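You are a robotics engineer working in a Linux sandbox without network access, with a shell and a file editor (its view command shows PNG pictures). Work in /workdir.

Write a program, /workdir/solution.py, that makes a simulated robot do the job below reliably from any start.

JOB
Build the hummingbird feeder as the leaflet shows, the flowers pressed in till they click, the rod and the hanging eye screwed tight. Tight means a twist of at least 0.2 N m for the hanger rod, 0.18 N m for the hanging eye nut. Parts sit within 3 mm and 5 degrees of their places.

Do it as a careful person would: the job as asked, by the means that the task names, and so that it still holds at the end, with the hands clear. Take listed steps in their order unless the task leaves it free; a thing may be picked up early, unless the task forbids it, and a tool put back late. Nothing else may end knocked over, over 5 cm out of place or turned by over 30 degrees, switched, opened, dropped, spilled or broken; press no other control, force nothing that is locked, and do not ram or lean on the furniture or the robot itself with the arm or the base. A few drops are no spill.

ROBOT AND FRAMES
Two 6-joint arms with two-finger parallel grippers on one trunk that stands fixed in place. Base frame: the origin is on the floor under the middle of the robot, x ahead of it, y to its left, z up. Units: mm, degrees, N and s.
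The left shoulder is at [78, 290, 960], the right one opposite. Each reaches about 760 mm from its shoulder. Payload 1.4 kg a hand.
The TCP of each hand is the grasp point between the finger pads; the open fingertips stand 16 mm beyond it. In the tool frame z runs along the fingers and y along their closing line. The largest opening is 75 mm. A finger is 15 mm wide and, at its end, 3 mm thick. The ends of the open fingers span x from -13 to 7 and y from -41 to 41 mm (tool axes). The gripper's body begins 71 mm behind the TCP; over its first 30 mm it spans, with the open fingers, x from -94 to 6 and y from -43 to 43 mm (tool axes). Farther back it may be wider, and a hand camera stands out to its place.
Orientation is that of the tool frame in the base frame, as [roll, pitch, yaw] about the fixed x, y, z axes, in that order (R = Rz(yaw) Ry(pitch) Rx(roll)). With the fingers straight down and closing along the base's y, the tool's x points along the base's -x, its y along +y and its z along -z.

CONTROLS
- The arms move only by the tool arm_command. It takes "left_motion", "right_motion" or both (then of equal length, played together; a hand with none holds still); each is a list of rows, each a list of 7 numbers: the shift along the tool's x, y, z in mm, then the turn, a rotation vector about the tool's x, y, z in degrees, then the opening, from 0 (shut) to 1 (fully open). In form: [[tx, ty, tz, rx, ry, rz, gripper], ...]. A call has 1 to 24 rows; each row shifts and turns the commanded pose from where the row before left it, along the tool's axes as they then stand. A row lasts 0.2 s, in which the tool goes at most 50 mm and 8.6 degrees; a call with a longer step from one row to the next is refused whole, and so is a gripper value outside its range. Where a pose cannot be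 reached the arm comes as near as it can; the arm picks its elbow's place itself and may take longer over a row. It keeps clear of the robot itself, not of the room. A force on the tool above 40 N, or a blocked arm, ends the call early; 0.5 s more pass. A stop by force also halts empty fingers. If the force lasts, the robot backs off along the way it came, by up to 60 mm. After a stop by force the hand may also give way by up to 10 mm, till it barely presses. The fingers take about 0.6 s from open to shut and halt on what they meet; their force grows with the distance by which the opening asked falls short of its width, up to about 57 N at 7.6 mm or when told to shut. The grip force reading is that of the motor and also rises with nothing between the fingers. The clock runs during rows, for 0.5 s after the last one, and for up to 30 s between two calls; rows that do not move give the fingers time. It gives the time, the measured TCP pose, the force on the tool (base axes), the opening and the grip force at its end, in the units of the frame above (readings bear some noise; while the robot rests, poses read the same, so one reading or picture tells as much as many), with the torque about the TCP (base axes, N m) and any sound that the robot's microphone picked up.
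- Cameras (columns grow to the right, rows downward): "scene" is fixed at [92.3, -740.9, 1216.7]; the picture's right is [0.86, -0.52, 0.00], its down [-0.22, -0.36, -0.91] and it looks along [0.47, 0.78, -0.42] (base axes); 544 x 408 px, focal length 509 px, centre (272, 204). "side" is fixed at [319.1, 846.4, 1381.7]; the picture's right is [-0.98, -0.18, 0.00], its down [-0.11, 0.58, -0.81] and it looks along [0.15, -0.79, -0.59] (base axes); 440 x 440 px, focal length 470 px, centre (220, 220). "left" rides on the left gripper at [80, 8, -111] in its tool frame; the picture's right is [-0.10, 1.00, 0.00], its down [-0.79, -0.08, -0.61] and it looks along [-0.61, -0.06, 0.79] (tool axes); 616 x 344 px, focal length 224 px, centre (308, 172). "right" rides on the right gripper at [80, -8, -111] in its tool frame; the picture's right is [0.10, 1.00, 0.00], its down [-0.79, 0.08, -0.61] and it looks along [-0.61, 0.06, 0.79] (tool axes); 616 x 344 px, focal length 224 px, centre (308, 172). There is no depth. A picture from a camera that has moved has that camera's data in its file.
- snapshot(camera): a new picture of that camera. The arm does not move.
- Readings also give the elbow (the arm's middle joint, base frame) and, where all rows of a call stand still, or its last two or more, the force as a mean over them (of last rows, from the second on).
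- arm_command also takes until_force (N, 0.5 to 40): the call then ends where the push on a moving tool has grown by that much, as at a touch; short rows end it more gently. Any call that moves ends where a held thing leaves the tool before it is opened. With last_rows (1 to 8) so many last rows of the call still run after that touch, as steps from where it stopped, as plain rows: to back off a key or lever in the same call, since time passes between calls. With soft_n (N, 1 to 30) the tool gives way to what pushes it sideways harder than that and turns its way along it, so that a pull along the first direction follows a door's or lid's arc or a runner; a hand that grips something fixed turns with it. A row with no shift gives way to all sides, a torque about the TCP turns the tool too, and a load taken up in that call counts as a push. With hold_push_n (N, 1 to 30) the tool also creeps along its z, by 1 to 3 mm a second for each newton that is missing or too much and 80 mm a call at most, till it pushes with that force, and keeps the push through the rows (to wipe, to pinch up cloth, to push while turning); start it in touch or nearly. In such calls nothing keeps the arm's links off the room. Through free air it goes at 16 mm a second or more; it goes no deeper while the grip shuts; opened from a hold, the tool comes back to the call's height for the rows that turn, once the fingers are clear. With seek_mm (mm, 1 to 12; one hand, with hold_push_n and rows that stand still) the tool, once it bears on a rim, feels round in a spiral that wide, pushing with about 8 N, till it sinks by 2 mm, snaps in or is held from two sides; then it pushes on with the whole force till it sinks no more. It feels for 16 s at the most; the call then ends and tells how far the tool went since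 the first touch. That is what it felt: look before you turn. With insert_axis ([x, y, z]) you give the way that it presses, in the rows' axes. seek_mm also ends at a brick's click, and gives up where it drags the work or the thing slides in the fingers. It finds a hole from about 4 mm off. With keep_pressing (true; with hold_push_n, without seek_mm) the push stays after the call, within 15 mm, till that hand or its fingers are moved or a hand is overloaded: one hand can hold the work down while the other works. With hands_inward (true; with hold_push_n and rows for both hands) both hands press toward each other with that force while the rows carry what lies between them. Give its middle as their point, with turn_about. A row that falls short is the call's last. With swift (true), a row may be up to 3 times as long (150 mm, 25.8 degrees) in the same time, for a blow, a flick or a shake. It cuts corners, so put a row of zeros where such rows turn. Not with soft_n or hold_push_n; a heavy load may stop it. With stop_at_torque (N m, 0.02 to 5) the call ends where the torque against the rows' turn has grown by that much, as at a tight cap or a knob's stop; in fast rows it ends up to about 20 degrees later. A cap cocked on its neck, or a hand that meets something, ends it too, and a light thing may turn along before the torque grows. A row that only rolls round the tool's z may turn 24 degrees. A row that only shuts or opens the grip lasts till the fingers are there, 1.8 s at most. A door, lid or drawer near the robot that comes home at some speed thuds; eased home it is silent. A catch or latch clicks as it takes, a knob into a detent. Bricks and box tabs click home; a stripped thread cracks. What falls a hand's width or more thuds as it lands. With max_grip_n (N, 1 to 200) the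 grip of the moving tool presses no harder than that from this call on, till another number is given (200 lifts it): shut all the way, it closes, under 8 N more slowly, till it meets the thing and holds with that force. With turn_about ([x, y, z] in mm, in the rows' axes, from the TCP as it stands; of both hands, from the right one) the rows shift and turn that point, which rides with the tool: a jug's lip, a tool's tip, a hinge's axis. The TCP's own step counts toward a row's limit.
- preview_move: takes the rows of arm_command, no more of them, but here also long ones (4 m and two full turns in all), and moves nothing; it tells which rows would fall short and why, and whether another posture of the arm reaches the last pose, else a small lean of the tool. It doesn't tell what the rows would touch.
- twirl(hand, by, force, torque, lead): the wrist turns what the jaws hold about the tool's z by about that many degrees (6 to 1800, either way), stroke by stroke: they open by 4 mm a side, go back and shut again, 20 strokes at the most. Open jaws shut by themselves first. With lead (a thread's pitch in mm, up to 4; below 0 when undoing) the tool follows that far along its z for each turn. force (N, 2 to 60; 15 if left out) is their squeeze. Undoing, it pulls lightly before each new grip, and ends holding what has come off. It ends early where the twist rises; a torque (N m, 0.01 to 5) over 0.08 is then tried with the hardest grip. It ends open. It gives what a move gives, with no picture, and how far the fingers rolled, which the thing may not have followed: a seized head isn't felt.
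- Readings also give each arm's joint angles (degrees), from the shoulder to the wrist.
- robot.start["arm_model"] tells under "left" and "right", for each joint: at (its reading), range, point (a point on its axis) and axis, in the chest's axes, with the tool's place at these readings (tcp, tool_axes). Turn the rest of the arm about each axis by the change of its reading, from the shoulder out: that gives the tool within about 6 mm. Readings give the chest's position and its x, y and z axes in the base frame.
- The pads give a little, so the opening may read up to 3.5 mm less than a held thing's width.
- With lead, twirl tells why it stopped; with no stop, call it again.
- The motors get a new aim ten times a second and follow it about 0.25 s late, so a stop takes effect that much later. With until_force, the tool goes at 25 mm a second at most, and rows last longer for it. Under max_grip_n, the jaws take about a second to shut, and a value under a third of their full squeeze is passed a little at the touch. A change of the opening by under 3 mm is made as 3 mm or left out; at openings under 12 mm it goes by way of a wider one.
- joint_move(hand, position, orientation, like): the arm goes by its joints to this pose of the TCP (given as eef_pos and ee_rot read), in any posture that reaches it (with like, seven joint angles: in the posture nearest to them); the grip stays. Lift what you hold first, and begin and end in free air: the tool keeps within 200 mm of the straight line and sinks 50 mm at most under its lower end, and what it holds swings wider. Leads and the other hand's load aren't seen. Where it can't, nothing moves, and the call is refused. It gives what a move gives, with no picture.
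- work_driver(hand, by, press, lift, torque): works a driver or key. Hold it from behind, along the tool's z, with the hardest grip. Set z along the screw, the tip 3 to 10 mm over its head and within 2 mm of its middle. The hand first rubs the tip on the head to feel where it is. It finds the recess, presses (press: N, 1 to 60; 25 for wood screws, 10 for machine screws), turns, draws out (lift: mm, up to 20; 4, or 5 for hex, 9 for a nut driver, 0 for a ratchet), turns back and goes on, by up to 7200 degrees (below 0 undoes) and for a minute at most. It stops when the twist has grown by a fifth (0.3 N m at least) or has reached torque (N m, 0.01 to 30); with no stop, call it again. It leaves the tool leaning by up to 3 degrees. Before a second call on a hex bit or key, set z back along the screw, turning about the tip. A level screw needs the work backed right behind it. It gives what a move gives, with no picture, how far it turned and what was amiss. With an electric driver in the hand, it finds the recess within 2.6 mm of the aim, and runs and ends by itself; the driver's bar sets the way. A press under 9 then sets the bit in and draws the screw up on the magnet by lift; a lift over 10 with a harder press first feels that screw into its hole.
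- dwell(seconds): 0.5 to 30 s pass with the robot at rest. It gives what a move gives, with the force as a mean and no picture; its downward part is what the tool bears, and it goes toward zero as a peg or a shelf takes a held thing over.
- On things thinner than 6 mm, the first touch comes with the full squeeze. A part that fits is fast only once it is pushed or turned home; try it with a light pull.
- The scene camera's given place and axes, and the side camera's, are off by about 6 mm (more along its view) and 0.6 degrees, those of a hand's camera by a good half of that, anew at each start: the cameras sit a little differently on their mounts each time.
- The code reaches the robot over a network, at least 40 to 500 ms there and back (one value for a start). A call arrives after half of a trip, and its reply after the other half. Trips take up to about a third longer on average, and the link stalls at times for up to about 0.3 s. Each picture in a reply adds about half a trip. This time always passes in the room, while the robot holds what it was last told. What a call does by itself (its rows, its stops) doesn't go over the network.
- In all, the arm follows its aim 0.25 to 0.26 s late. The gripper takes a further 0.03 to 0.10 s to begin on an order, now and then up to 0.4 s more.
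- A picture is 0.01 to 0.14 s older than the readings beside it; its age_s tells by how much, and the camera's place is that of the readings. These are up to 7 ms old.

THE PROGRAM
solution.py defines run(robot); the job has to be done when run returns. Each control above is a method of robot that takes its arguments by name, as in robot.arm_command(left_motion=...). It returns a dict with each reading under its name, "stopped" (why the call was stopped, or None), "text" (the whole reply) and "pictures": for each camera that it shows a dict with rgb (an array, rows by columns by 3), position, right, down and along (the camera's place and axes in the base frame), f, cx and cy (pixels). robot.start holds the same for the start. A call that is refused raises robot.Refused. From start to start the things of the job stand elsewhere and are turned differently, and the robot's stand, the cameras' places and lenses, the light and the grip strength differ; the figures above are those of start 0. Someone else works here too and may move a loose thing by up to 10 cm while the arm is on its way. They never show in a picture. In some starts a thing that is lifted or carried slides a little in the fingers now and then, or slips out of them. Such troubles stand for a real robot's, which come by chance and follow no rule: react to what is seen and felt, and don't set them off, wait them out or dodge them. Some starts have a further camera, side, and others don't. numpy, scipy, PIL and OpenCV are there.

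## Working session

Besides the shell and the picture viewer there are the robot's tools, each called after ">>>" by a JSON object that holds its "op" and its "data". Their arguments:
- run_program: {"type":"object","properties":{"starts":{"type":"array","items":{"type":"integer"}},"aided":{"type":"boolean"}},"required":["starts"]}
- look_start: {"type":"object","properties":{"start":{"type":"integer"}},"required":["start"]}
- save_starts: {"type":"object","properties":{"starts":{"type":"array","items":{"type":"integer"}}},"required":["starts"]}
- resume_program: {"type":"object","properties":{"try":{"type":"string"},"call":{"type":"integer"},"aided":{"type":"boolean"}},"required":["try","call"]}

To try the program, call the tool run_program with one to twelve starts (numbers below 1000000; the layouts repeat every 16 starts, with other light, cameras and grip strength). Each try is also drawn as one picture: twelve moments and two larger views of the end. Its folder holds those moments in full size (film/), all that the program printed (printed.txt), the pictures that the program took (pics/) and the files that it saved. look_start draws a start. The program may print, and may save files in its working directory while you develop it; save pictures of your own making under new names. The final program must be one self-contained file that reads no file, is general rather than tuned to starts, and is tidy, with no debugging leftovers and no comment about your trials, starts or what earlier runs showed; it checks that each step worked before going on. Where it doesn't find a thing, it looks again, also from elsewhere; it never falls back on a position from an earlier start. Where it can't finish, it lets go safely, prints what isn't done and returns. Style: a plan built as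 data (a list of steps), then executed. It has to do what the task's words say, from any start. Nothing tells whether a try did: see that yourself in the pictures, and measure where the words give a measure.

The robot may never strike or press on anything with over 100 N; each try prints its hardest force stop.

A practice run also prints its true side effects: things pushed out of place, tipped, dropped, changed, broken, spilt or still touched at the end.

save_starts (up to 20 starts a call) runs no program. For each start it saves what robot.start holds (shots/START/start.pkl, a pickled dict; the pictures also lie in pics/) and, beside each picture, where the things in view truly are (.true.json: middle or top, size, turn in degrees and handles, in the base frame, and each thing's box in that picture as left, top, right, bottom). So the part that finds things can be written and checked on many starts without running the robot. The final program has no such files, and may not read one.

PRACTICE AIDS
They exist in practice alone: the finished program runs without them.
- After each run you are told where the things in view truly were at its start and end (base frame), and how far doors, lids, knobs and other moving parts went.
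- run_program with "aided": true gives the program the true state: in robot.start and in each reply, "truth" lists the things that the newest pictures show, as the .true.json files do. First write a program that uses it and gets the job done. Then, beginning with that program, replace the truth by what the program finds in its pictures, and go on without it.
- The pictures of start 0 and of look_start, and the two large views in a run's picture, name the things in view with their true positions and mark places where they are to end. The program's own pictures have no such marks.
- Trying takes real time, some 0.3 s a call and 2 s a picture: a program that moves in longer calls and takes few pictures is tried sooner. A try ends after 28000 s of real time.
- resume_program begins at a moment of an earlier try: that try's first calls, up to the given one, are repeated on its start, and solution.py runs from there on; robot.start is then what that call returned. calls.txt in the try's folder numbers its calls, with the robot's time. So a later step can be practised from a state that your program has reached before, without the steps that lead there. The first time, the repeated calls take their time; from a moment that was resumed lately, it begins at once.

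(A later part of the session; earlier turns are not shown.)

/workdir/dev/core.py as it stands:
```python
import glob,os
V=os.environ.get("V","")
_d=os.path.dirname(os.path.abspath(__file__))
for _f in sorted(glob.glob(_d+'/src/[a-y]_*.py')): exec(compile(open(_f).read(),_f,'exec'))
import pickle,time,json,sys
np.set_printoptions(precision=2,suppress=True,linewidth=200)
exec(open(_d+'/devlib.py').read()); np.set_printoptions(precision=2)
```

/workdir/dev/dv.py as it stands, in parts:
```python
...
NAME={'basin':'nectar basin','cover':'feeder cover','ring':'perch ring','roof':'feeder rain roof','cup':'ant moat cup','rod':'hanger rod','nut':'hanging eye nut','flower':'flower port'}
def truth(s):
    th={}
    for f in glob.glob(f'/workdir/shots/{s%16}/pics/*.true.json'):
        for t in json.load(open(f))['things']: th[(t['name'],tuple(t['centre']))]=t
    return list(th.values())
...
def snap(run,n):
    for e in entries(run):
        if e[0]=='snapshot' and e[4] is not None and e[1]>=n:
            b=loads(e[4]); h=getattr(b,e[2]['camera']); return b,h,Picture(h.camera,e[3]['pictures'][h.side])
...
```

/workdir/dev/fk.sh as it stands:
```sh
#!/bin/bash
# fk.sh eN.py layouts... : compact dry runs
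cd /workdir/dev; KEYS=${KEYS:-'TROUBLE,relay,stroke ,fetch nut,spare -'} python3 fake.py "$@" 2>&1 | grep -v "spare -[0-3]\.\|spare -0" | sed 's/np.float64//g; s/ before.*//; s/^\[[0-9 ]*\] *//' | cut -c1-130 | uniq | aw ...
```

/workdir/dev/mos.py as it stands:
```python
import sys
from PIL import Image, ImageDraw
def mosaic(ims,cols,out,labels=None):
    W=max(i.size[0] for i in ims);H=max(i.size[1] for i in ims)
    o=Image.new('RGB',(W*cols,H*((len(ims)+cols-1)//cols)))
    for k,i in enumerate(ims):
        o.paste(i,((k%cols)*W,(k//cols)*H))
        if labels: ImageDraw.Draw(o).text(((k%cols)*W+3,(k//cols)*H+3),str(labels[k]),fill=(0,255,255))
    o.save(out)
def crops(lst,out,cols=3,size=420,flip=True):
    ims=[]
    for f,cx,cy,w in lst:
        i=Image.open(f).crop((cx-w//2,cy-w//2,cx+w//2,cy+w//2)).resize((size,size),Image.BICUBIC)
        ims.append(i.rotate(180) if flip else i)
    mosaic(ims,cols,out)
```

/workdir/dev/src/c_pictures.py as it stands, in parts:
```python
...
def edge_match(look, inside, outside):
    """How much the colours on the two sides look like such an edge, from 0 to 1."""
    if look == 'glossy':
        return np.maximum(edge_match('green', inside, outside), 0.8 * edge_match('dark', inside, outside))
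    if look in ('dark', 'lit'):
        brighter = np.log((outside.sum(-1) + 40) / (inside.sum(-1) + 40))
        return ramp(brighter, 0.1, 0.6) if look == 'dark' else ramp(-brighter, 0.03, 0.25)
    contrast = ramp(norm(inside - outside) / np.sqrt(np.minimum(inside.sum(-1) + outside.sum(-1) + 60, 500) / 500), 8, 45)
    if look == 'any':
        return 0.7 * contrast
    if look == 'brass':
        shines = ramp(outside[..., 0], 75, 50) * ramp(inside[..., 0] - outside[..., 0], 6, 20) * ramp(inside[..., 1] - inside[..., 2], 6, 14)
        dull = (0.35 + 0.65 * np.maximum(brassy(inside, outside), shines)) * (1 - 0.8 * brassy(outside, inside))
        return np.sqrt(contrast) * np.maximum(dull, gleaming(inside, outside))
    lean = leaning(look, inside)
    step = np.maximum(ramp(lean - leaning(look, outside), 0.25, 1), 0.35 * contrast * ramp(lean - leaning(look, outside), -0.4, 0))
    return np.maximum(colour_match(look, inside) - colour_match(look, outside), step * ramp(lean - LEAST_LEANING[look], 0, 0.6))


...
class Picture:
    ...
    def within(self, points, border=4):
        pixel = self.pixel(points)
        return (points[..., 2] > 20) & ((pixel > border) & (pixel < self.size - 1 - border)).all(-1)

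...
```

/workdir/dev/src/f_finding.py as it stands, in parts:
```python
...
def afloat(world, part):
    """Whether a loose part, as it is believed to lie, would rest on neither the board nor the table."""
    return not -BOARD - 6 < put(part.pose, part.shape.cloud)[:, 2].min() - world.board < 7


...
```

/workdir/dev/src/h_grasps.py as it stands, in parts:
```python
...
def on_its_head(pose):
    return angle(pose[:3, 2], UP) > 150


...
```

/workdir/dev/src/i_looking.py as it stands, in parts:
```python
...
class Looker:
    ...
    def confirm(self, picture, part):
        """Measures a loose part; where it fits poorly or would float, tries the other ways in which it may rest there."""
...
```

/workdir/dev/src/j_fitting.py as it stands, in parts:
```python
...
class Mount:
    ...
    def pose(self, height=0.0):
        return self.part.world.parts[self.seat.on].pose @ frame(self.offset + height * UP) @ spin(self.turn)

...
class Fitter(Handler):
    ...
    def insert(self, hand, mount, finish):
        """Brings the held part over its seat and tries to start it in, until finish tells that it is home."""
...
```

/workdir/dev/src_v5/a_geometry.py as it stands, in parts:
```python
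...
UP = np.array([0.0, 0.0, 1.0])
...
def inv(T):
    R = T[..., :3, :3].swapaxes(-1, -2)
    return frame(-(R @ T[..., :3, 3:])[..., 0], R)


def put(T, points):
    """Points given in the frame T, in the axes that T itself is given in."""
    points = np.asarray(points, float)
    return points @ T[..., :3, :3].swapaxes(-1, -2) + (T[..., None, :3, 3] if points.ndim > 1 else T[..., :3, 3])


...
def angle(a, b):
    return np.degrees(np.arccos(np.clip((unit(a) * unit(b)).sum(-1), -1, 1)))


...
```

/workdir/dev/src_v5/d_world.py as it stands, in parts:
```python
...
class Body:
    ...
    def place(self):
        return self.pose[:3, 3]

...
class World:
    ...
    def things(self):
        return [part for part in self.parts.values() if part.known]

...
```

```bash
cd /workdir/dev; cat src/k_screwing.py src/l_plan.py; cat devlib.py; cat e7.py
```

```text
# ---------------------------------------------------------------- screwing

PITCH = 1.2
SWEEP = np.arange(-180, 180, 7.5)
KNOBS = {'rod': Hold(78, 23.4, 60, 4, 57), 'nut': Hold(8, 26, 1.5, 6, 57)}

# The twist that counts as tight, with a margin for the joints' friction, and the push that keeps the basin from turning under it.
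TIGHT = {'rod': 0.33, 'nut': 0.30}
FIRM = {'rod': 27.0, 'nut': 24.0}

# A hand holds a part with this tool pose, in the frame of the screw's axis, and turns it from start to end.
Stroke = namedtuple('Stroke', 'hand tool start end place')


def sweep(hand, axis, tool, points, width):
    """For each turn in SWEEP, how far the hand can take the tool pose clockwise about the axis from there."""
    poses = axis @ spin(SWEEP) @ tool
    q, room = hand.reach(poses)
    free = (room > 5) & (hand.clearance(poses, points, width)[0] > 2)
    linked = free & np.roll(free, 1) & (np.abs(q - np.roll(q, 1, 0)).max(1) < 16)
    return 7.5 * np.array([next(k for k in range(len(SWEEP)) if k == 30 or not linked[i - k]) for i in range(len(SWEEP))])


def swing(hand, axis, tool, start, end, pace, push=0.0):
    """Takes the tool about the axis from one turn to another, pace degrees a row at most; if asked, pushing down meanwhile."""
    turns = start + np.r_[0, eased(int(1.5 * abs(end - start) / pace) + 2)[:, 0]] * (end - start)
    if not hand.follow(hand.reach(axis @ spin(turns) @ tool)[0], free=not push, push=push):
        raise Trouble('the %s arm was stopped in its stroke' % hand.side)


def bear_down(hand, *pushes):
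    hand.queue([hand.slack + hand.lead_for(hand.q, push) for push in pushes])


class Builder(Fitter):
    """Screws the threaded parts on. Pushing down on them keeps the basin from turning along."""

    def __init__(self, robot):
        super().__init__(robot)
        self.twists = {name: [0.0] for name in THREADED}

    def axis(self, part):
        """An upright frame on the screw's axis, at the foot of the part."""
        height = KNOBS[part.kind].height
        return frame(put(part.pose, height * UP) - height * UP)

    def start_thread(self, hand, mount):
        """Gives the held part its first turn. Returns whether it then withstands a light pull."""
        part = mount.part
        axis = frame(mount.pose(mount.height)[:3, 3])
        tool = inv(axis) @ hand.pose
        span = sweep(hand, axis, tool, hand.obstacles(), hand.width)[len(SWEEP) // 2]
        bear_down(hand, 2, 4)
        swing(hand, axis, tool, 0, -span, 14, push=4.0)
        hand.send([hand.slack] * 2)
        self.jostle(part)
        self.measure(hand, part)
        pose, before = hand.pose, mount.height
        hand.rise(15, speed=40, free=False)
        self.basin.loosen([2, 2, 4, 1, 1, 4])
        self.measure(hand, part)
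        holds = mount.height < min(before + 4.5, mount.seat.mouth + 2)
        self.trace('pull', span, 'before', before, 'after', mount.height, 'rose', hand.pose[2, 3] - pose[2, 3], holds, true=part.kind)
        if holds:
            hand.line(raised(pose, -1), speed=40, free=False)
            self.basin.loosen([2, 2, 4, 1, 1, 4])
        self.basin.level = False
        return holds

    def screw_on(self, name):
        """Starts a threaded part on its thread."""
        hand, mount = self.fetch(self.parts[name], [Mount(self.parts[name])])
        self.insert(hand, mount, self.start_thread)
        if not self.release(hand, mount) and not (mount.part.sure and mount.tilt < 10):
            raise Trouble('the %s does not stay on its thread' % name)
        self.fasten(mount)

    def best_stroke(self, part):
        """The longest stroke that either hand can make, steep ones preferred."""
        hold, axis, others, options = KNOBS[part.kind], self.axis(part), self.left.obstacles(skip=[part], arms=False), []
        pitches = np.arange(0, 61, 7.5)
        for hand in self.hands:
            for pitch, tool in zip(pitches, grips(hold, pitches)[0]):
                spans = sweep(hand, axis, tool, others, hold.width + 16)
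                start = SWEEP[spans.argmax()]
                options.append((spans.max() - 1.5 * abs(pitch - 5), Stroke(hand, tool, start, start - spans.max(), part.place)))
        stroke = max(options, key=lambda option: option[0])[1]
        self.trace('stroke', stroke.hand.side, angle(stroke.tool[:3, 2], -UP), stroke.start, stroke.end)
        if stroke.start - stroke.end < 30:
            raise Trouble('no hand can turn the %s' % part.kind)
        return stroke

    def get_ready(self, part, stroke):
        """Keeps to the stroke while the build stays where it was planned; else takes a hand to the start of a new one."""
        if stroke and norm((part.place - stroke.place)[:2]) < 10:
            return stroke
        if stroke:
            stroke.hand.withdraw()
        stroke = self.best_stroke(part)
        hand, poses = stroke.hand, self.axis(part) @ spin(np.linspace(stroke.start, stroke.end, 6)) @ stroke.tool
        hand.grip = (KNOBS[part.kind].width + 16) / OPEN
        self.make_room(hand, poses[0])
        self.move(hand, hand.outside(poses[0]))
        self.watch(hand, part.place, *poses)
        self.measure(hand, part)
        return stroke

    def regrip(self, stroke, part):
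        """Grips the part at the start of the stroke. Returns its axis."""
        axis = self.axis(part)
        self.close_in(stroke.hand, axis @ spin(stroke.start) @ stroke.tool, 2.5)
        if not self.pinch(stroke.hand, KNOBS[part.kind]):
            self.trace('missed', stroke.hand.width)
            raise Trouble('the fingers missed the %s' % part.kind)
        return axis

    def swing_back(self, stroke, mount, axis, end, push):
        """Lets go at the end of a stroke, returns to its start and looks. Returns how far the build has turned along."""
        hand, part, ring = stroke.hand, mount.part, self.built()[0]
        bear_down(hand, 0.6 * push, 0.3 * push, -0.5, -0.5)
        hand.set_fingers(hand.width + 17)
        swing(hand, axis, stroke.tool, end, stroke.start, 24)
        pictures = self.pictures(hand)
        along = self.world.turn_to_fit(max(pictures, key=lambda picture: self.world.outline(picture, ring, 8)[1]), ring)
        self.basin.put_at(self.basin.local @ spin(along))
        self.basin.loosen([1.5, 1.5, 0, 0, 0, 2])
        sunk = np.clip(mount.height, 0, (stroke.start - end) / 360 * PITCH)
        part.put_at(raised(part.local, -sunk) @ spin(end - stroke.start - along))
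        part.loosen([0, 0, 0.6, 0, 0, 8 * bool(part.shape.symmetry)])
        self.measure(hand, part, pictures)
        return abs(along)

    def run_down(self, stroke, mount):
        """Makes one quick stroke. If that turns the whole build along, it notes the twist."""
        hand, axis = stroke.hand, self.regrip(stroke, mount.part)
        bear_down(hand, 4, 8)
        swing(hand, axis, stroke.tool, stroke.start, stroke.end, 18, 8.0)
        twist = hand.twist
        along = self.swing_back(stroke, mount, axis, stroke.end, 8.0)
        self.trace('stroked', mount.height, 'along', along, 'twist', twist, self.basin.place, true=mount.part.kind)
        if along > 15 and twist > 0.1 or along > 40:
            self.twists[mount.part.kind].append(twist)

    def wrench(self, stroke, mount):
        """Makes one stroke leg by leg, pushing firmly once the thread resists, and notes the twist reached."""
        hand, axis, kind = stroke.hand, self.regrip(stroke, mount.part), mount.part.kind
        ends, push, felt = np.linspace(stroke.start, stroke.end, max(4, int((stroke.start - stroke.end) / 30)) + 1), 0.0, [0.0]
        for start, end in zip(ends, ends[1:]):
            before, push = push, min(FIRM[kind] if max(self.twists[kind][-1], *felt) > 0.17 else 14.0, hand.most_push())
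            bear_down(hand, *np.arange(before + 5, push, 5), push)
            swing(hand, axis, stroke.tool, start, end, 12, push)
            felt.append(hand.twist)
            self.trace('leg', push, felt[-1], hand.reading[hand.side + '_contact_force'], hand.most_push())
            if np.mean(felt[-2:]) > TIGHT[kind]:
                break
        self.twists[kind].append(np.mean(felt[-2:]))
        along = self.swing_back(stroke, mount, axis, end, push)
        self.trace('wrenched', mount.height, 'along', along, self.basin.place, true=mount.part.kind)

    def tighten(self, name):
        """Turns a started part stroke by stroke until it sits on its seat and takes the full twist, or nearly that twice."""
        mount, twists, stroke, turned = Mount(self.parts[name]), self.twists[name], None, 0
        while mount.height > 3 or twists[-1] < TIGHT[name] and min(twists[-2:]) < 0.8 * TIGHT[name]:
            if turned > 14 * 360:
                raise Trouble('the %s does not get tight' % name)
            stroke = self.get_ready(mount.part, stroke)
            turned += stroke.start - stroke.end
            if len(twists) > 1 or mount.height < 1.2:
                self.wrench(stroke, mount)
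            else:
                self.run_down(stroke, mount)
        if stroke:
            stroke.hand.withdraw()

    def recover(self):
        """Sets down what the hands hold and takes them clear, as far as that works."""
        for hand in self.hands:
            with suppress(Trouble, self.robot.Refused):
                if hand.held:
                    self.put_away(hand)
                hand.queue([hand.slack])
                hand.set_fingers(hand.width + 14)
                hand.withdraw()
        for hand in self.hands:
            with suppress(Trouble, self.robot.Refused):
                self.stand_aside(hand)


# ---------------------------------------------------------------- the plan

# A step that is not needed only makes the later ones easier.
Step = namedtuple('Step', 'text action arguments needed', defaults=[(), True])
PLAN = [Step('look over the table', Builder.survey, needed=False),
        Step('find the basin', Builder.locate_build),
        Step('put the cover on the basin', Builder.fit, ['cover']),
        Step('make room around the feeder', Builder.clear_space, needed=False),
        Step('put the perch ring on the cover', Builder.fit, ['ring']),
        Step('bring the feeder within easy reach', Builder.carry_build, needed=False),
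        *[Step('press in flower %d' % number, Builder.click_in, [number]) for number in (1, 2, 3, 4)],
        Step('start the hanger rod on its thread', Builder.screw_on, ['rod']),
        Step('screw the hanger rod tight', Builder.tighten, ['rod']),
        Step('slide the rain roof onto the rod', Builder.fit, ['roof']),
        Step('slide the ant moat onto the rod', Builder.fit, ['cup']),
        Step('start the hanging eye on its thread', Builder.screw_on, ['nut']),
        Step('screw the hanging eye tight', Builder.tighten, ['nut'])]
TRIES = 6


def carry_out(builder, step):
    """Tries a step, and again after whatever went wrong. Returns whether it worked."""
    for attempt in range(TRIES):
        builder.attempt = attempt
        try:
            if attempt and builder.basin.known:
                builder.locate_build()
            step.action(builder, *step.arguments)
            return True
        except (Trouble, builder.robot.Refused) as trouble:
            print('Could not %s: %s.' % (step.text, trouble))
            builder.recover()
    return False


def run(robot):
    builder = Builder(robot)
    for index, step in enumerate(PLAN):
        if not carry_out(builder, step) and step.needed:
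            print('Not done: %s.' % '; '.join(step.text for step in PLAN[index:] if step.needed))
            return
    builder.recover()
    print('The feeder is built.')
import pickle, time, os
np.set_printoptions(precision=1,suppress=True,linewidth=200)
NAME={'basin':'nectar basin','cover':'feeder cover','ring':'perch ring','roof':'feeder rain roof','cup':'ant moat cup','rod':'hanger rod','nut':'hanging eye nut','flower':'flower port'}
import sys,io,traceback
START=int(os.getcwd().split('start')[-1].split('_')[0]) if 'start' in os.getcwd() else 0
T0=time.time(); LIMIT=7200
class _P(pickle.Pickler):
    def persistent_id(s,o):
        if isinstance(o,Rec): return 'robot'
        if isinstance(o,type) and o.__name__ in globals() and globals()[o.__name__] is o and o.__module__==Rec.__module__: return o.__name__
class _U(pickle.Unpickler):
    def persistent_load(s,i): return s.robot if i=='robot' else globals()[i]
def dumps(o):
    f=io.BytesIO(); _P(f).dump(o); return f.getvalue()
def loads(b,robot=None):
    u=_U(io.BytesIO(b)); u.robot=robot; o=u.load()
    for h in getattr(o,'hands',()):
        if not hasattr(h,'misjudged'): h.misjudged=o.world.unknowns([0.0])[0]
        if h.trail.ndim>1: h.trail=h.trail[:,0]
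    return o
class Rec:
    def __init__(s,robot,n=0): s.robot=robot; s.start=robot.start; s.Refused=robot.Refused; s.n=n; s.b=None; s.t=robot.start.get('time',0); s.truth=None; s.f=open('log.pkl','wb'); s.txt=open('log.txt','w'); s.w(('start',0,None,{k:v for k,v in robot.start.items()},None))
    def w(s,x): pickle.dump(x,s.f); s.f.flush()
    def say(s,*a): s.txt.write(' '.join(map(str,(f'[{s.n} {s.t:.0f}]',*a)))+'\n'); s.txt.flush()
    def __getattr__(s,k):
        def call(**kw):
            if time.time()-T0>LIMIT: raise Timeout()
            pre=dumps(s.b) if k=='snapshot' and s.b and kw['camera']!='scene' else None
            r=getattr(s.robot,k)(**kw); s.n+=1; s.t=r.get('time',s.t); s.truth=r.get('truth',s.truth); s.w((k,s.n,kw,r,pre))
            if r.get('stopped'): s.say('STOPPED',r['stopped'])
            for l in r['text'].split('\n'):
                if 'sound' in l or 'heard' in l: s.say('SOUND',l)
            return r
        return call
    def mark(s,name): open(f'ck_{name}.pkl','wb').write(pickle.dumps((s.n,dumps(s.b)))); s.say('CHECKPOINT',name,'real',round(time.time()-T0),'cpu',round(time.process_time()))
    def true(s,*kinds,fresh=True):
        if fresh: s.snapshot(camera='scene')
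        b=[np.array(t['centre']) for t in s.truth if t['name']==NAME['basin']]; o=[]
        for t in s.truth:
            for k in kinds:
                if t['name']==NAME[k]:
                    d=np.array(t['centre'])-(b[0]*[1,1,0]+[0,0,744] if b and k!='basin' else 0)
                    if k!='flower' or norm(d[:2])<70: o.append(f"{k} {d.astype(int).tolist()} yaw {t['yaw']:.0f} tilt {t['tilt']}")
        return ' | '.join(o)
def resume(robot,path):
    n,b=pickle.load(open(path,'rb')); R=Rec(robot,n); R.b=loads(b,R); return R,R.b
def fresh(robot):
    R=Rec(robot); R.b=Builder(R); return R,R.b
def fmt(x): return np.round(x,1).tolist() if isinstance(x,np.ndarray) else round(float(x),2) if isinstance(x,(float,np.floating)) else x
def _tr(s,*a,quiet=False,true=None):
    R=s.robot
    if true and R.truth: a+=('TRUE',R.true(true,'basin',*(['ring'] if true in THREADED else [])))
    R.say('      .' if quiet else '   ',*map(fmt,a))
Looker.trace=Hand.trace=_tr
def rel(b,p):
    d=inv(b.basin.pose)@p.pose; return np.round(np.r_[d[:3,3],angle(d[:3,2],UP),heading(p.pose[:3,0])],1).tolist()
class Timeout(BaseException): pass
def attempt(R,b,name,f,*a,tries=3):
    for k in range(tries):
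        try:
            r=f(*a); R.mark(name); return r
        except Trouble as e:
            R.say('TROUBLE',name,e); os.path.exists('trouble.pkl') or open('trouble.pkl','wb').write(dumps(b))
            try: b.recover()
            except Trouble as e: R.say('TROUBLE in recover',e)
    raise Trouble('gave up '+name)
LIMIT=12000
def _print(*a): R0.say('TROUBLE',*a); os.path.exists('trouble.pkl') or open('trouble.pkl','wb').write(dumps(R0.b))
def run(robot):
    global R0
    R0,b=fresh(robot); globals()['print']=_print
    try:
        for i,step in enumerate(PLAN):
            if 'flower' in step.text and START in SKIP: continue
            ok=carry_out(b,step); R0.mark(f'{i}'); R0.say('STEP',step.text,ok)
            if not ok and step.needed and 'flower' not in step.text: return
        b.recover(); R0.say('DONE')
    except (Exception,Timeout): R0.say(traceback.format_exc())
SKIP=()
```

```bash
cd /workdir/dev; cat mc.py; cat fs.py | head -40
```

```text
"""planner Monte Carlo: mc.py kind count [seed]; a part is displaced by up to 100 mm from where a real run had it just before its fetch"""
from dv import *
import os,time
from multiprocessing import Pool
CK={'cover':'1','ring':'3','flower':'7','rod':'9','roof':'11','cup':'12','nut':'13'}
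def scene(kind,seed):
    rng=np.random.default_rng(seed); runs=sorted(glob.glob('/workdir/runs/01[89]_start*/ck_%s.pkl'%CK[kind])); f=runs[seed%len(runs)]
    b=loads(pickle.load(open(f,'rb'))[1]); b.attempt=0; s=int(f.split('start')[1].split('/')[0])
    part=[p for p in b.parts.values() if p.kind==kind and not p.fitted]; part=part[rng.integers(len(part))]
    if not part.known or part.parent: return None
    B=[t for t in truth(s) if 'board' in t['name']]; bx,by=(B[0]['centre'][:2] if B else (520,100))
    others=b.left.obstacles(skip=[part],arms=False); others=others[others[:,2]<b.world.board+70]; p0=part.place
    for _ in range(200):
        st=STANCES[kind][rng.integers(len(STANCES[kind]))]; xy=p0[:2]+rng.uniform(20,100)*around(rng.uniform(0,360))[:2]
        T=frame((*xy,b.world.board+st.lift),rot(rng.uniform(0,360)*UP)@rot((st.tilt,0,0))); c=put(T,part.shape.cloud)
        if bx-190<xy[0]<bx+200 and abs(xy[1]-by)<450 and norm(others[:,None,:2]-c[None,::2,:2]).min()>12: break
    else: return None
    part.put_at(T); return b,part,st,s
def one(a):
    kind,seed=a; r=scene(kind,seed)
    if r is None: return None
    b,part,st,s=r; log=[]; t0=time.process_time(); K=type(b); p0=part.place; h0=heading(part.pose[:3,2])
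    K.locate=lambda s,p:None
    def take(s,p,g): s.g=g; log.append(f'{g.hand.side[0]}{g.cost:.0f}')
    def set_down(s,h,goal): part.put_at(goal.pose@spin(s.g.turn))
    K.take,K.set_down=take,set_down
    if hasattr(K,'drag'):
        def drag(s,hand,p,pose,shift): log.append('DRAG'); p.put_at(frame(shift)@p.pose)
        K.drag=drag
    mounts=[Mount(part,k) for k in b.free_ports] if kind=='flower' else [Mount(part)]; ok=False
    for k in range(2):
        try: b.fetch(part,mounts); ok=True; break
        except Trouble: log.append('!')
    return ok,f"{seed}(L{s%16}) t{st.tilt} ({p0[0]:.0f},{p0[1]:.0f}) h{h0:.0f} r{b.stretch(p0):.0f} {' '.join(log)} {time.process_time()-t0:.0f}s",b.g.cost if ok else 0,len(log),time.process_time()-t0
def show1(a):
    o=one(a)
    if o: open('/tmp/mc.log','a').write(f'{a[0]} {o[0]} {o[1]}\n')
    return o
if __name__=='__main__':
    for kind in sys.argv[1].split(','):
        with Pool(2) as P: O=[o for o in P.imap_unordered(show1,[(kind,i) for i in (range(int(sys.argv[2])) if len(sys.argv)<4 else map(int,sys.argv[3].split(',')))],1) if o]
        print(kind,len(O),'failed',sum(not o[0] for o in O),'awkward',sum(o[2]>12 for o in O),'takes',np.bincount([o[3] for o in O if o[0]]),'cpu',np.mean([o[4] for o in O]).round(1))
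        for o in O:
            if not o[0] or o[2]>12 or len(sys.argv)>3: print('   ','ok' if o[0] else 'FAIL',o[1])
import sys,re
for n in sys.argv[1:]:
    o=[]; L=open(f'/tmp/fake/start{n}/log.txt').read().replace('np.float64','')
    for l in L.split('\n'):
        l=re.sub(r'^\[[0-9 ]*\] *','',l); w=l.split()
        if not w: continue
        f=lambda s:re.findall(r'-?[0-9.]+',s)
        if w[0]=='fetch':
            m=re.search(r"\('(.).*?, \(?([0-9.]+)\)?, (-?\d+)",l); o.append(f"{w[1][:3]}:{m[1]}{m[3]}°/{m[2]}" if m else w[1][:3]+':None')
        elif w[0]=='relay': p=f(l[l.index('['):]); o.append(f"→{w[2][0]}({float(p[0]):.0f},{float(p[1]):.0f}{'' if w[-1]=='True' else ',lying'})")
        elif w[0]=='carry': o.append(f'CARRY {w[1][0]}{float(w[3]):.0f}°')
        elif w[0]=='stroke': o.append(f'[{w[1][0]}{float(w[2]):.0f}° span {float(w[3])-float(w[4]):.0f}]')
        elif w[0]=='leg' and not o[-1].startswith('max'): o.append(f'max{float(w[-1]):.0f}N')
        elif w[0]=='TROUBLE': o.append('!!'+l[18:])
        elif w[0]=='move' and float(w[-1])<-4: o.append(f'spare{w[-1]}')
        elif 'Error' in l: o.append(l)
    print(n,' '.join(o),re.findall(r'\[\d+ (\d+)\]',L)[-1]+'s')
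```

```bash
cd /workdir/dev; (time KEYS='TROUBLE,Trace,Error' ./fk.sh e7.py 0 1 4 5 9 13) 2>&1 | cut -c1-1500
```

```text
; == 0 819s cpu 27; 
; == 1 787s cpu 32; 
; == 4 832s cpu 38; 
; == 5 791s cpu 32; 
; == 9 877s cpu 35; 
; == 13 857s cpu 36; 

real	1m42.502s
user	3m14.544s
sys	0m5.855s
```

```bash
cd /workdir/dev; python3 fs.py 0 1 4 5 9 13; cat dv.py
```

```text
0 cov:l30°/1.7 rin:r38°/5.5 CARRY l30° flo:l0°/1.2 flo:l0°/1.2 flo:l0°/1.3 flo:l30°/7.9 →l(537,51) flo:l15°/2.5 rod:None →r(537,51) rod:l23°/0.8 [l8° span 225] max37N roo:l23°/1.6 cup:l15°/0.3 nut:None →r(537,51) nut:l15°/2.6 [l8° span 225] max38N 819s
1 cov:l0°/0.1 rin:l8°/3.1 flo:l0°/1.2 flo:l8°/1.3 flo:l23°/2.3 flo:l30°/7.1 →l(394,491) flo:l0°/1.2 rod:l38°/19.1 →l(394,491) rod:l8°/0.1 [l0° span 225] max38N roo:l30°/2.3 cup:l30°/3.2 nut:None →r(412,-7) nut:l15°/2.3 [l0° span 225] max39N 787s
4 cov:l0°/0.1 rin:l15°/3.1 flo:l0°/1.2 flo:l0°/1.3 flo:l0°/1.6 flo:l30°/7.4 →l(431,437) flo:l8°/1.3 rod:r53°/63.7 →l(448,507) rod:l15°/0.3 [l8° span 225] max32N roo:l30°/3.3 cup:l38°/12.5 →l(424,458) cup:l15°/0.4 nut:None →r(424,-72) nut:l15°/2.4 [l8° span 165] max35N 832s
5 cov:l0°/0.1 →l(392,457) rin:l23°/4.6 flo:l0°/1.2 flo:l0°/1.2 flo:l0°/1.5 flo:l23°/2.6 rod:l38°/18.6 →l(392,457) rod:l8°/0.1 [l8° span 225] max39N roo:l23°/1.5 cup:l15°/1.0 nut:None →r(494,7) nut:l15°/2.4 [l8° span 225] max41N 791s
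9 cov:l8°/0.1 rin:r30°/5.0 CARRY l8° flo:l0°/1.2 flo:l0°/1.2 flo:l8°/1.4 flo:l53°/67.0 →r(455,91) flo:l0°/1.3 rod:None →r(455,91) rod:l8°/0.1 [l0° span 225] max36N roo:l45°/15.2 →l(476,-176) roo:l38°/5.5 cup:l15°/0.3 nut:None →r(455,91) nut:l15°/2.3 [l8° span 218] max38N 877s
13 cov:l8°/0.2 rin:r30°/4.9 CARRY l8° flo:l0°/1.2 flo:l23°/3.1 flo:l30°/8.2 →r(467,100) flo:l0°/1.3 flo:l38°/19.4 →l(467,100) flo:l0°/1.4 rod:None →r(467,100) rod:l8°/0.1 [l8° span 225] max40N roo:l30°/2.5 cup:l15°/0.3 nut:None →r(499,50) nut:l15°/2.3 [l8° span 225] max41N 857s
from core import *
from mos import *
NAME={'basin':'nectar basin','cover':'feeder cover','ring':'perch ring','roof':'feeder rain roof','cup':'ant moat cup','rod':'hanger rod','nut':'hanging eye nut','flower':'flower port'}
def truth(s):
    th={}
    for f in glob.glob(f'/workdir/shots/{s%16}/pics/*.true.json'):
        for t in json.load(open(f))['things']: th[(t['name'],tuple(t['centre']))]=t
    return list(th.values())
def errors(w,th):
    G=np.eye(4)
    for it in range(3):
        o={}; X=[]
        for n,p in w.parts.items():
            if not p.known: o[n]=None; continue
            c0=put(p.pose,p.shape.middle); c=put(G,c0); ts=[t for t in th if t['name']==NAME[p.kind]]
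            if not ts: continue
            t=min(ts,key=lambda t:norm(c-t['centre'])); o[n]=np.r_[c-t['centre'],angle(p.pose[:3,2],UP)-t['tilt']]
            if p.kind in('basin','ring','cover','rod','roof') and norm(o[n][:2])<50: X.append((c0,t['centre']))
        if len(X)<2: break
        a,b=np.array(X).transpose(1,0,2); u,v=a-a.mean(0),b-b.mean(0); y=np.degrees(np.arctan2(np.cross(u,v)[:,2].sum(),(u*v)[:,:2].sum()))
        G=frame(b.mean(0))@spin(y)@frame(-a.mean(0))
    w.G=G
    return o
def draw(w,pic,bodies=None,k=2,box=None):
    im=cv2.resize((255*(pic.rgb/255)**.75).astype(np.uint8),None,fx=k,fy=k,interpolation=cv2.INTER_CUBIC)
    for b in bodies or w.things():
        o,_=w.outline(pic,b,3)
        for p in pic.pixel(put(inv(pic.camera.pose)@b.pose,o.points)): cv2.circle(im,tuple(((p+.5)*k).astype(int).tolist()),1 if k>2 else 0,(0,255,255),-1)
    im=Image.fromarray(im)
    return im.crop([int(v*k) for v in box]) if box is not None else im
def world_for(st):
    w=World(); A={h:Arm(w,st,h) for h in ('left','right')}
    for n in PARTS: w.parts[n]=Body(w,None,np.eye(4),[0]*6,n.split()[0])
    return w,A
def entries(run):
    f=open(f'/workdir/runs/{run}/log.pkl','rb')
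    while True:
        try: yield pickle.load(f)
        except EOFError: return
class Replay:
    Refused=RuntimeError
    def __init__(s,run): s.it=entries(run); s.start=next(s.it)[3]
    def __getattr__(s,k):
        def call(**kw):
            e=next(s.it); assert e[0]==k,(e[0],k); return e[3]
        return call
def snaps(run):
    for e in entries(run):
        if e[0]=='snapshot' and e[4] is not None:
            b=loads(e[4]); h=getattr(b,e[2]['camera']); yield e[1],b,h,Picture(h.camera,e[3]['pictures'][h.side])
def snap(run,n):
    for e in entries(run):
        if e[0]=='snapshot' and e[4] is not None and e[1]>=n:
            b=loads(e[4]); h=getattr(b,e[2]['camera']); return b,h,Picture(h.camera,e[3]['pictures'][h.side])
def crop(w,pic,point,r,k,bodies=None):
    u=pic.pixel(put(inv(pic.camera.pose),point)); return draw(w,pic,bodies,k=k,box=(*(u-r),*(u+r)))
def show(items,cols=2,k=1.0,around_=None,r=90):
    ims=[];lab=[]
    for run,n in items:
        b,h,p=snap(run.replace('_','_start'),n); lab.append(f'{run} {n} {h.side}')
        ims.append(crop(b.world,p,around_(b),r,k) if around_ else draw(b.world,p,k=k))
    mosaic(ims,cols,'/tmp/c.png',lab)
def held(b):
    p=(b.left.held or b.right.held); return put(p.pose,p.shape.middle)
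def zoom(items,point=held,mm=45,px=380,cols=4,after=False):
    ims=[];lab=[]
    for run,n in items:
        b,h,p=snap(run.replace('_','_start'),n); P=point(b); r=mm*p.f/put(inv(p.camera.pose),P)[2]
        if after: b.study(p,b.built()+[x.held for x in b.hands if x.held])
        lab.append(f'{run} {n} {h.side}'); ims.append(crop(b.world,p,P,r,px/2/r).resize((px,px)))
    mosaic(ims,cols,'/tmp/c.png',lab)
Looker.trace=Hand.trace=lambda *a,**k:None
def replay(run,n0,n1,at=None,quiet=True):
    """re-runs the filter from snapshot n0 with the present code"""
    b=None; Q=[]
    for e in entries(run.replace('_','_start')):
        if e[1]<n0: continue
        if e[1]>n1: break
        if b is None:
            if e[0]!='snapshot' or e[4] is None: continue
            b=loads(e[4]); part=b.left.held or b.right.held
        if e[0]=='arm_command':
            for a in b.hands: a.read(e[3])
        elif e[2]['camera']!='scene':
            h=getattr(b,e[2]['camera']); p=Picture(h.camera,e[3]['pictures'][h.side]); b.study(p,b.built()); Q.append((h is part.parent,b.world.track(p,part,1.5)))
        else:
            m=min([Mount(part,k) for k in range(4)] if part.kind=='flower' else [Mount(part)],key=lambda m:m.aside); T=e[3]['truth']; B=[t for t in T if t['name']==NAME['basin']][0]['centre']
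            t=min([t for t in T if t['name']==NAME[part.kind]],key=lambda t:norm(np.subtract(t['centre'],B)-(put(part.pose,part.shape.middle)-put(b.basin.pose,b.basin.shape.middle))))
            d=put(part.pose,part.shape.middle)-put(b.basin.pose,b.basin.shape.middle)-np.subtract(t['centre'],B)
            print(f"  {run} {e[1]} h {m.height-m.seat.mouth:.1f} aside {m.aside:.1f} tilt {m.tilt:.0f}/{t['tilt']} truez {t['centre'][2]-744:.0f} err",d.round(1))
    Q=np.array(Q); print(run,'own',Q[Q[:,0]>0,1].mean().round(2),'other',Q[Q[:,0]==0,1].mean().round(2))
```

```bash
cd /workdir/dev; cat > /tmp/af.py <<'E'
import sys; sys.path.insert(0,'/workdir/dev')
from dv import *
for run,n in (('019_start53',173),('019_start54',208),('019_start62',125)):
    b,h,p=snap(run,n); b.attempt=0
    F=[f for f in b.world.things() if f.kind=='flower' and not f.fitted]
    print(run,[(f.place.round().tolist(),round(angle(f.pose[:3,2],UP)),afloat(b.world,f)) for f in F])
    for f in F:
        if on_its_head(f.pose) and p.within(put(inv(p.camera.pose),f.place)):
            ok=b.confirm(p,f); print('  ->',ok,f.place.round(1),angle(f.pose[:3,2],UP).round(1),afloat(b.world,f))
E
python3 /tmp/af.py; cat ev.py | head -50
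```

```text
019_start53 [([549.0, 310.0, 789.0], 180, True), ([618.0, 208.0, 746.0], 0, False)]
  -> True [548.7 310.8 744.7] 0.9 False
019_start54 [([589.0, 316.0, 775.0], 173, False)]
  -> True [579.5 315.3 746.6] 2.6 False
019_start62 [([524.0, 195.0, 779.0], 173, True), ([611.0, 71.0, 744.0], 0, False), ([669.0, 92.0, 744.0], 0, False)]
  -> True [520.3 193.7 743.2] 1.7 False
"""replays the episodes with the present filter; python3 ev.py tag [glob]"""
import sys,os
os.environ['OMP_NUM_THREADS']=os.environ['OPENBLAS_NUM_THREADS']='1'
from dv import *
import core

from multiprocessing import Pool
def one(f):
    ep=pickle.load(open(f,'rb')); b=loads(ep['pre']); part=b.left.held or b.right.held; hand=part.parent; out=[]; E=ep['E']; Q=[]; touched=False
    Looker.trace=lambda s,*a,**k: Q.append((a[1]==hand.side,a[3])) if a[0]=='study' and a[2]==part.kind else None
    i=0
    while i<len(E):
        e=E[i]; i+=1
        if e[0]=='read':
            for a in b.hands: a.read(e[2])
        elif e[0]=='pic':
            P=[Picture(getattr(b,e[2]).camera,e[3])]
            if i<len(E) and E[i][0]=='pic':
                P.append(Picture(getattr(b,E[i][2]).camera,E[i][3])); i+=1; it=iter(P)
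                for x in b.hands: x.picture=lambda: next(it)
                contact=e[1] in ep['contact']
                if (contact or touched) and hasattr(b,'jostle'): b.jostle(part)
                touched=contact
                try: b.measure(hand,part)
                except Trouble: pass
            else: b.study(P[0],[part])
        else:
            T=e[2]; g=lambda k:[t for t in T if t['name']==NAME[k]]
            if not g('basin') or not g(part.kind): continue
            m=min([Mount(part,k) for k in range(4)] if part.kind=='flower' else [Mount(part)],key=lambda m:m.aside)
            seat=np.array(g('basin')[0]['centre'],float)
            if part.kind=='flower':
                if not g('cover'): continue
                c=g('cover')[0]; ports=np.array(c['centre'])+44*around(c['yaw']+90*np.arange(4)); seat=ports[norm((ports-(m.pose()[:3,3]-b.basin.place+seat))[:,:2]).argmin()]
            t=min(g(part.kind),key=lambda t:norm((t['centre']-seat)[:2])); M=m.pose(); M=M@spin(-heading(M[:3,0]))
            d=put(inv(M)@part.pose,part.shape.middle)
            out.append((os.path.basename(f)[:-4],e[1],*(d-(t['centre']-seat))[:2],d[2]-(t['centre'][2]-744),m.tilt-t['tilt']))
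    return out,[(part.kind,*q) for q in Q]
if __name__=='__main__':
    F=sorted(glob.glob('cache/ep/'+(sys.argv[2] if len(sys.argv)>2 else '*')+'.pkl'))
    R=Pool(2).map(one,F,1); pickle.dump(R,open(f'cache/ev_{sys.argv[1]}.pkl','wb'))
    for k in ('cover','ring','flower','rod','roof','cup','nut'):
        X=[np.array([r[2:] for r in o]) for o,_ in R if o and o[0][0].endswith(k)]
        if not X: continue
        e=np.array([np.sqrt((x[:,:2]**2).sum(1).mean()) for x in X]); Q=np.array([q[1:] for _,qs in R for q in qs if q[0]==k],float); A=np.vstack(X)
        print(f"{sys.argv[1]} {k:6s} n{len(X):3d} mean {e.mean():.2f} med {np.median(e):.2f} worst",np.sort(e)[::-1][:4].round(1),f"zsd {A[:,2].std():.2f} tilt {np.sqrt((A[:,3]**2).mean()):.1f} q own {Q[Q[:,0]>0,1].mean():.2f} other {Q[Q[:,0]==0,1].mean():.2f}")
```

```bash
cd /workdir/dev; ls -t cache/ev_*.pkl | head -5; ls cache/ep | wc -l; (time python3 ev.py g1 '*[dt]') 2>&1 | tail; sed -i 's/return np.sqrt(contrast) \* np.maximum(dull, gleaming(inside, outside))/return np.sqrt(contrast) * dull #XX/' src/c_pictures.py;  python3 ev.py g0 '*[dt]'; sed -i 's/return np.sqrt(contrast) \* dull #XX/return np.sqrt(contrast) * np.maximum(dull, gleaming(inside, outside))/' src/c_pictures.py; grep -n 'gleaming' src/c_pictures.py
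```

```text
cache/ev_fghjrt.pkl
cache/ev_fghj.pkl
cache/ev_fghjr.pkl
cache/ev_f.pkl
cache/ev_base.pkl
119
g1 rod    n 12 mean 1.16 med 1.17 worst [2.1 1.9 1.7 1.5] zsd 0.44 tilt 0.6 q own 0.82 other 0.75
g1 nut    n 10 mean 1.08 med 0.87 worst [1.9 1.7 1.6 1.6] zsd 0.62 tilt 2.0 q own 0.68 other 0.78

real	0m36.210s
user	1m5.841s
sys	0m2.367s
g0 rod    n 12 mean 1.16 med 1.10 worst [2.4 2.  1.7 1.5] zsd 0.48 tilt 0.6 q own 0.72 other 0.74
g0 nut    n 10 mean 1.07 med 0.94 worst [1.8 1.7 1.7 1.5] zsd 0.62 tilt 1.8 q own 0.67 other 0.79
25:def gleaming(rgb, ground):
68:        return np.sqrt(contrast) * np.maximum(dull, gleaming(inside, outside))
```

```bash
cd /workdir/dev; : > /tmp/mc.log; (time timeout 560 python3 mc.py rod 48) 2>&1 | tail -20; wc -l /tmp/mc.log
```

```text
rod 48 failed 4 awkward 0 takes [ 0  0 29 13  2] cpu 6.3
    FAIL 12(L0) t92 (556,-225) h-25 r502 ! ! 15s
    FAIL 33(L13) t92 (548,-399) h2 r498 ! ! 15s
    FAIL 39(L4) t92 (552,-162) h20 r510 ! ! 13s
    FAIL 42(L8) t92 (530,-244) h-176 r474 r12 ! ! 27s

real	2m40.322s
user	5m5.868s
sys	0m9.169s
48 /tmp/mc.log
```

```bash
cd /workdir/dev; grep t92 /tmp/mc.log | cut -c1-100; python3 - <<'E'
import sys; sys.path.insert(0,'/workdir/dev')
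from dv import *
for s in range(16):
    T=truth(s); print(s,[(t['name'][:10],t['centre'],t['tilt']) for t in T if t['name'] in (NAME['rod'],NAME['nut'],NAME['cup'])])
E
```

```text
rod True 0(L0) t92 (561,-303) h-84 r501 r29 l1 3s
rod True 2(L3) t92 (525,-405) h-57 r476 r16 l16 l0 8s
rod True 4(L7) t92 (563,-337) h-61 r504 r18 l16 l0 13s
rod True 3(L6) t92 (524,-346) h120 r466 r16 l19 l0 28s
rod True 7(L11) t92 (535,-294) h-88 r474 r19 l0 3s
rod True 8(L12) t92 (456,-120) h-166 r435 l16 l0 4s
rod True 5(L8) t92 (420,-245) h13 r364 r11 r16 l3 l0 16s
rod True 10(L14) t92 (522,-412) h-36 r475 r16 r19 l0 5s
rod True 9(L13) t92 (560,-403) h-140 r510 r14 l16 l0 13s
rod True 13(L1) t92 (477,-197) h131 r429 l24 l0 3s
rod True 15(L4) t92 (462,-139) h-74 r433 r20 l0 4s
rod False 12(L0) t92 (556,-225) h-25 r502 ! ! 15s
rod True 16(L5) t92 (501,-148) h35 r466 r16 l17 l0 10s
rod True 17(L6) t92 (484,-319) h43 r424 r14 r30 l0 10s
rod True 18(L8) t92 (488,-164) h-60 r449 r21 l3 l0 3s
rod True 19(L9) t92 (501,-226) h-68 r447 r30 l0 2s
rod True 22(L13) t92 (525,-344) h145 r467 r27 l0 7s
rod True 20(L10) t92 (547,-149) h98 r510 r12 l19 l0 16s
rod True 26(L3) t92 (543,-349) h167 r485 r26 l0 4s
rod True 25(L2) t92 (523,-192) h42 r476 r17 l24 l0 11s
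rod True 28(L7) t92 (491,-307) h-135 r431 r26 l0 4s
rod True 31(L11) t92 (492,-285) h80 r432 r19 l0 2s
rod True 29(L8) t92 (444,-244) h5 r388 r12 r16 l3 l0 9s
rod True 32(L12) t92 (451,-164) h26 r414 r14 r16 l1 5s
rod False 33(L13) t92 (548,-399) h2 r498 ! ! 15s
rod False 39(L4) t92 (552,-162) h20 r510 ! ! 13s
rod True 41(L6) t92 (572,-249) h-152 r515 r15 l20 l0 14s
rod True 43(L9) t92 (538,-316) h-148 r479 r14 l16 l0 9s
rod True 44(L10) t92 (472,-166) h-101 r434 r25 l0 2s
rod True 45(L12) t92 (504,-272) h-158 r445 r25 l1 2s
rod False 42(L8) t92 (530,-244) h-176 r474 r12 ! ! 27s
rod True 46(L13) t92 (577,-315) h137 r517 r27 l0 6s
0 [('ant moat c', [431.0, 82.0, 758.0], 0), ('hanger rod', [523.0, -319.0, 813.0], 0), ('hanging ey', [393.0, -324.0, 756.0], 90)]
1 [('ant moat c', [595.0, 78.0, 758.0], 0), ('hanger rod', [465.0, -166.0, 813.0], 0), ('hanging ey', [533.0, -198.0, 756.0], 90)]
2 [('ant moat c', [406.0, 5.0, 758.0], 0), ('hanger rod', [517.0, -209.0, 813.0], 0), ('hanging ey', [398.0, -214.0, 756.0], 90)]
3 [('ant moat c', [621.0, -136.0, 758.0], 0), ('hanger rod', [508.0, -370.0, 813.0], 0), ('hanging ey', [375.0, -401.0, 756.0], 90)]
4 [('ant moat c', [620.0, 45.0, 758.0], 0), ('hanger rod', [508.0, -220.0, 813.0], 0), ('hanging ey', [536.0, -270.0, 747.0], 90)]
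5 [('ant moat c', [312.0, 81.0, 757.0], 21), ('hanger rod', [458.0, -170.0, 813.0], 0), ('hanging ey', [554.0, -168.0, 756.0], 90)]
6 [('ant moat c', [390.0, 11.0, 758.0], 0), ('hanger rod', [515.0, -310.0, 813.0], 0), ('hanging ey', [441.0, -94.0, 756.0], 90)]
7 [('ant moat c', [589.0, 18.0, 758.0], 0), ('hanger rod', [517.0, -316.0, 813.0], 0), ('hanging ey', [407.0, -364.0, 747.0], 90)]
8 [('ant moat c', [413.0, 60.0, 758.0], 0), ('hanger rod', [508.0, -220.0, 813.0], 0), ('hanging ey', [413.0, -281.0, 747.0], 90)]
9 [('ant moat c', [452.0, -29.0, 758.0], 0), ('hanger rod', [516.0, -316.0, 813.0], 0), ('hanging ey', [590.0, -339.0, 756.0], 90)]
10 [('ant moat c', [628.0, 161.0, 758.0], 0), ('hanger rod', [511.0, -175.0, 813.0], 0), ('hanging ey', [568.0, -218.0, 747.0], 90)]
11 [('ant moat c', [433.0, -67.0, 758.0], 0), ('hanger rod', [511.0, -244.0, 813.0], 0), ('hanging ey', [396.0, -260.0, 756.0], 90)]
12 [('ant moat c', [620.0, 33.0, 758.0], 0), ('hanger rod', [496.0, -211.0, 813.0], 0), ('hanging ey', [483.0, 85.0, 756.0], 90)]
13 [('ant moat c', [401.0, -76.0, 758.0], 0), ('hanger rod', [496.0, -356.0, 813.0], 0), ('hanging ey', [453.0, -347.0, 756.0], 90)]
14 [('ant moat c', [609.0, -23.0, 758.0], 0), ('hanger rod', [508.0, -370.0, 813.0], 0), ('hanging ey', [449.0, -412.0, 747.0], 90)]
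15 [('ant moat c', [500.0, 91.0, 758.0], 0), ('hanger rod', [518.0, -183.0, 813.0], 0), ('hanging ey', [354.0, -94.0, 743.0], 112)]
```

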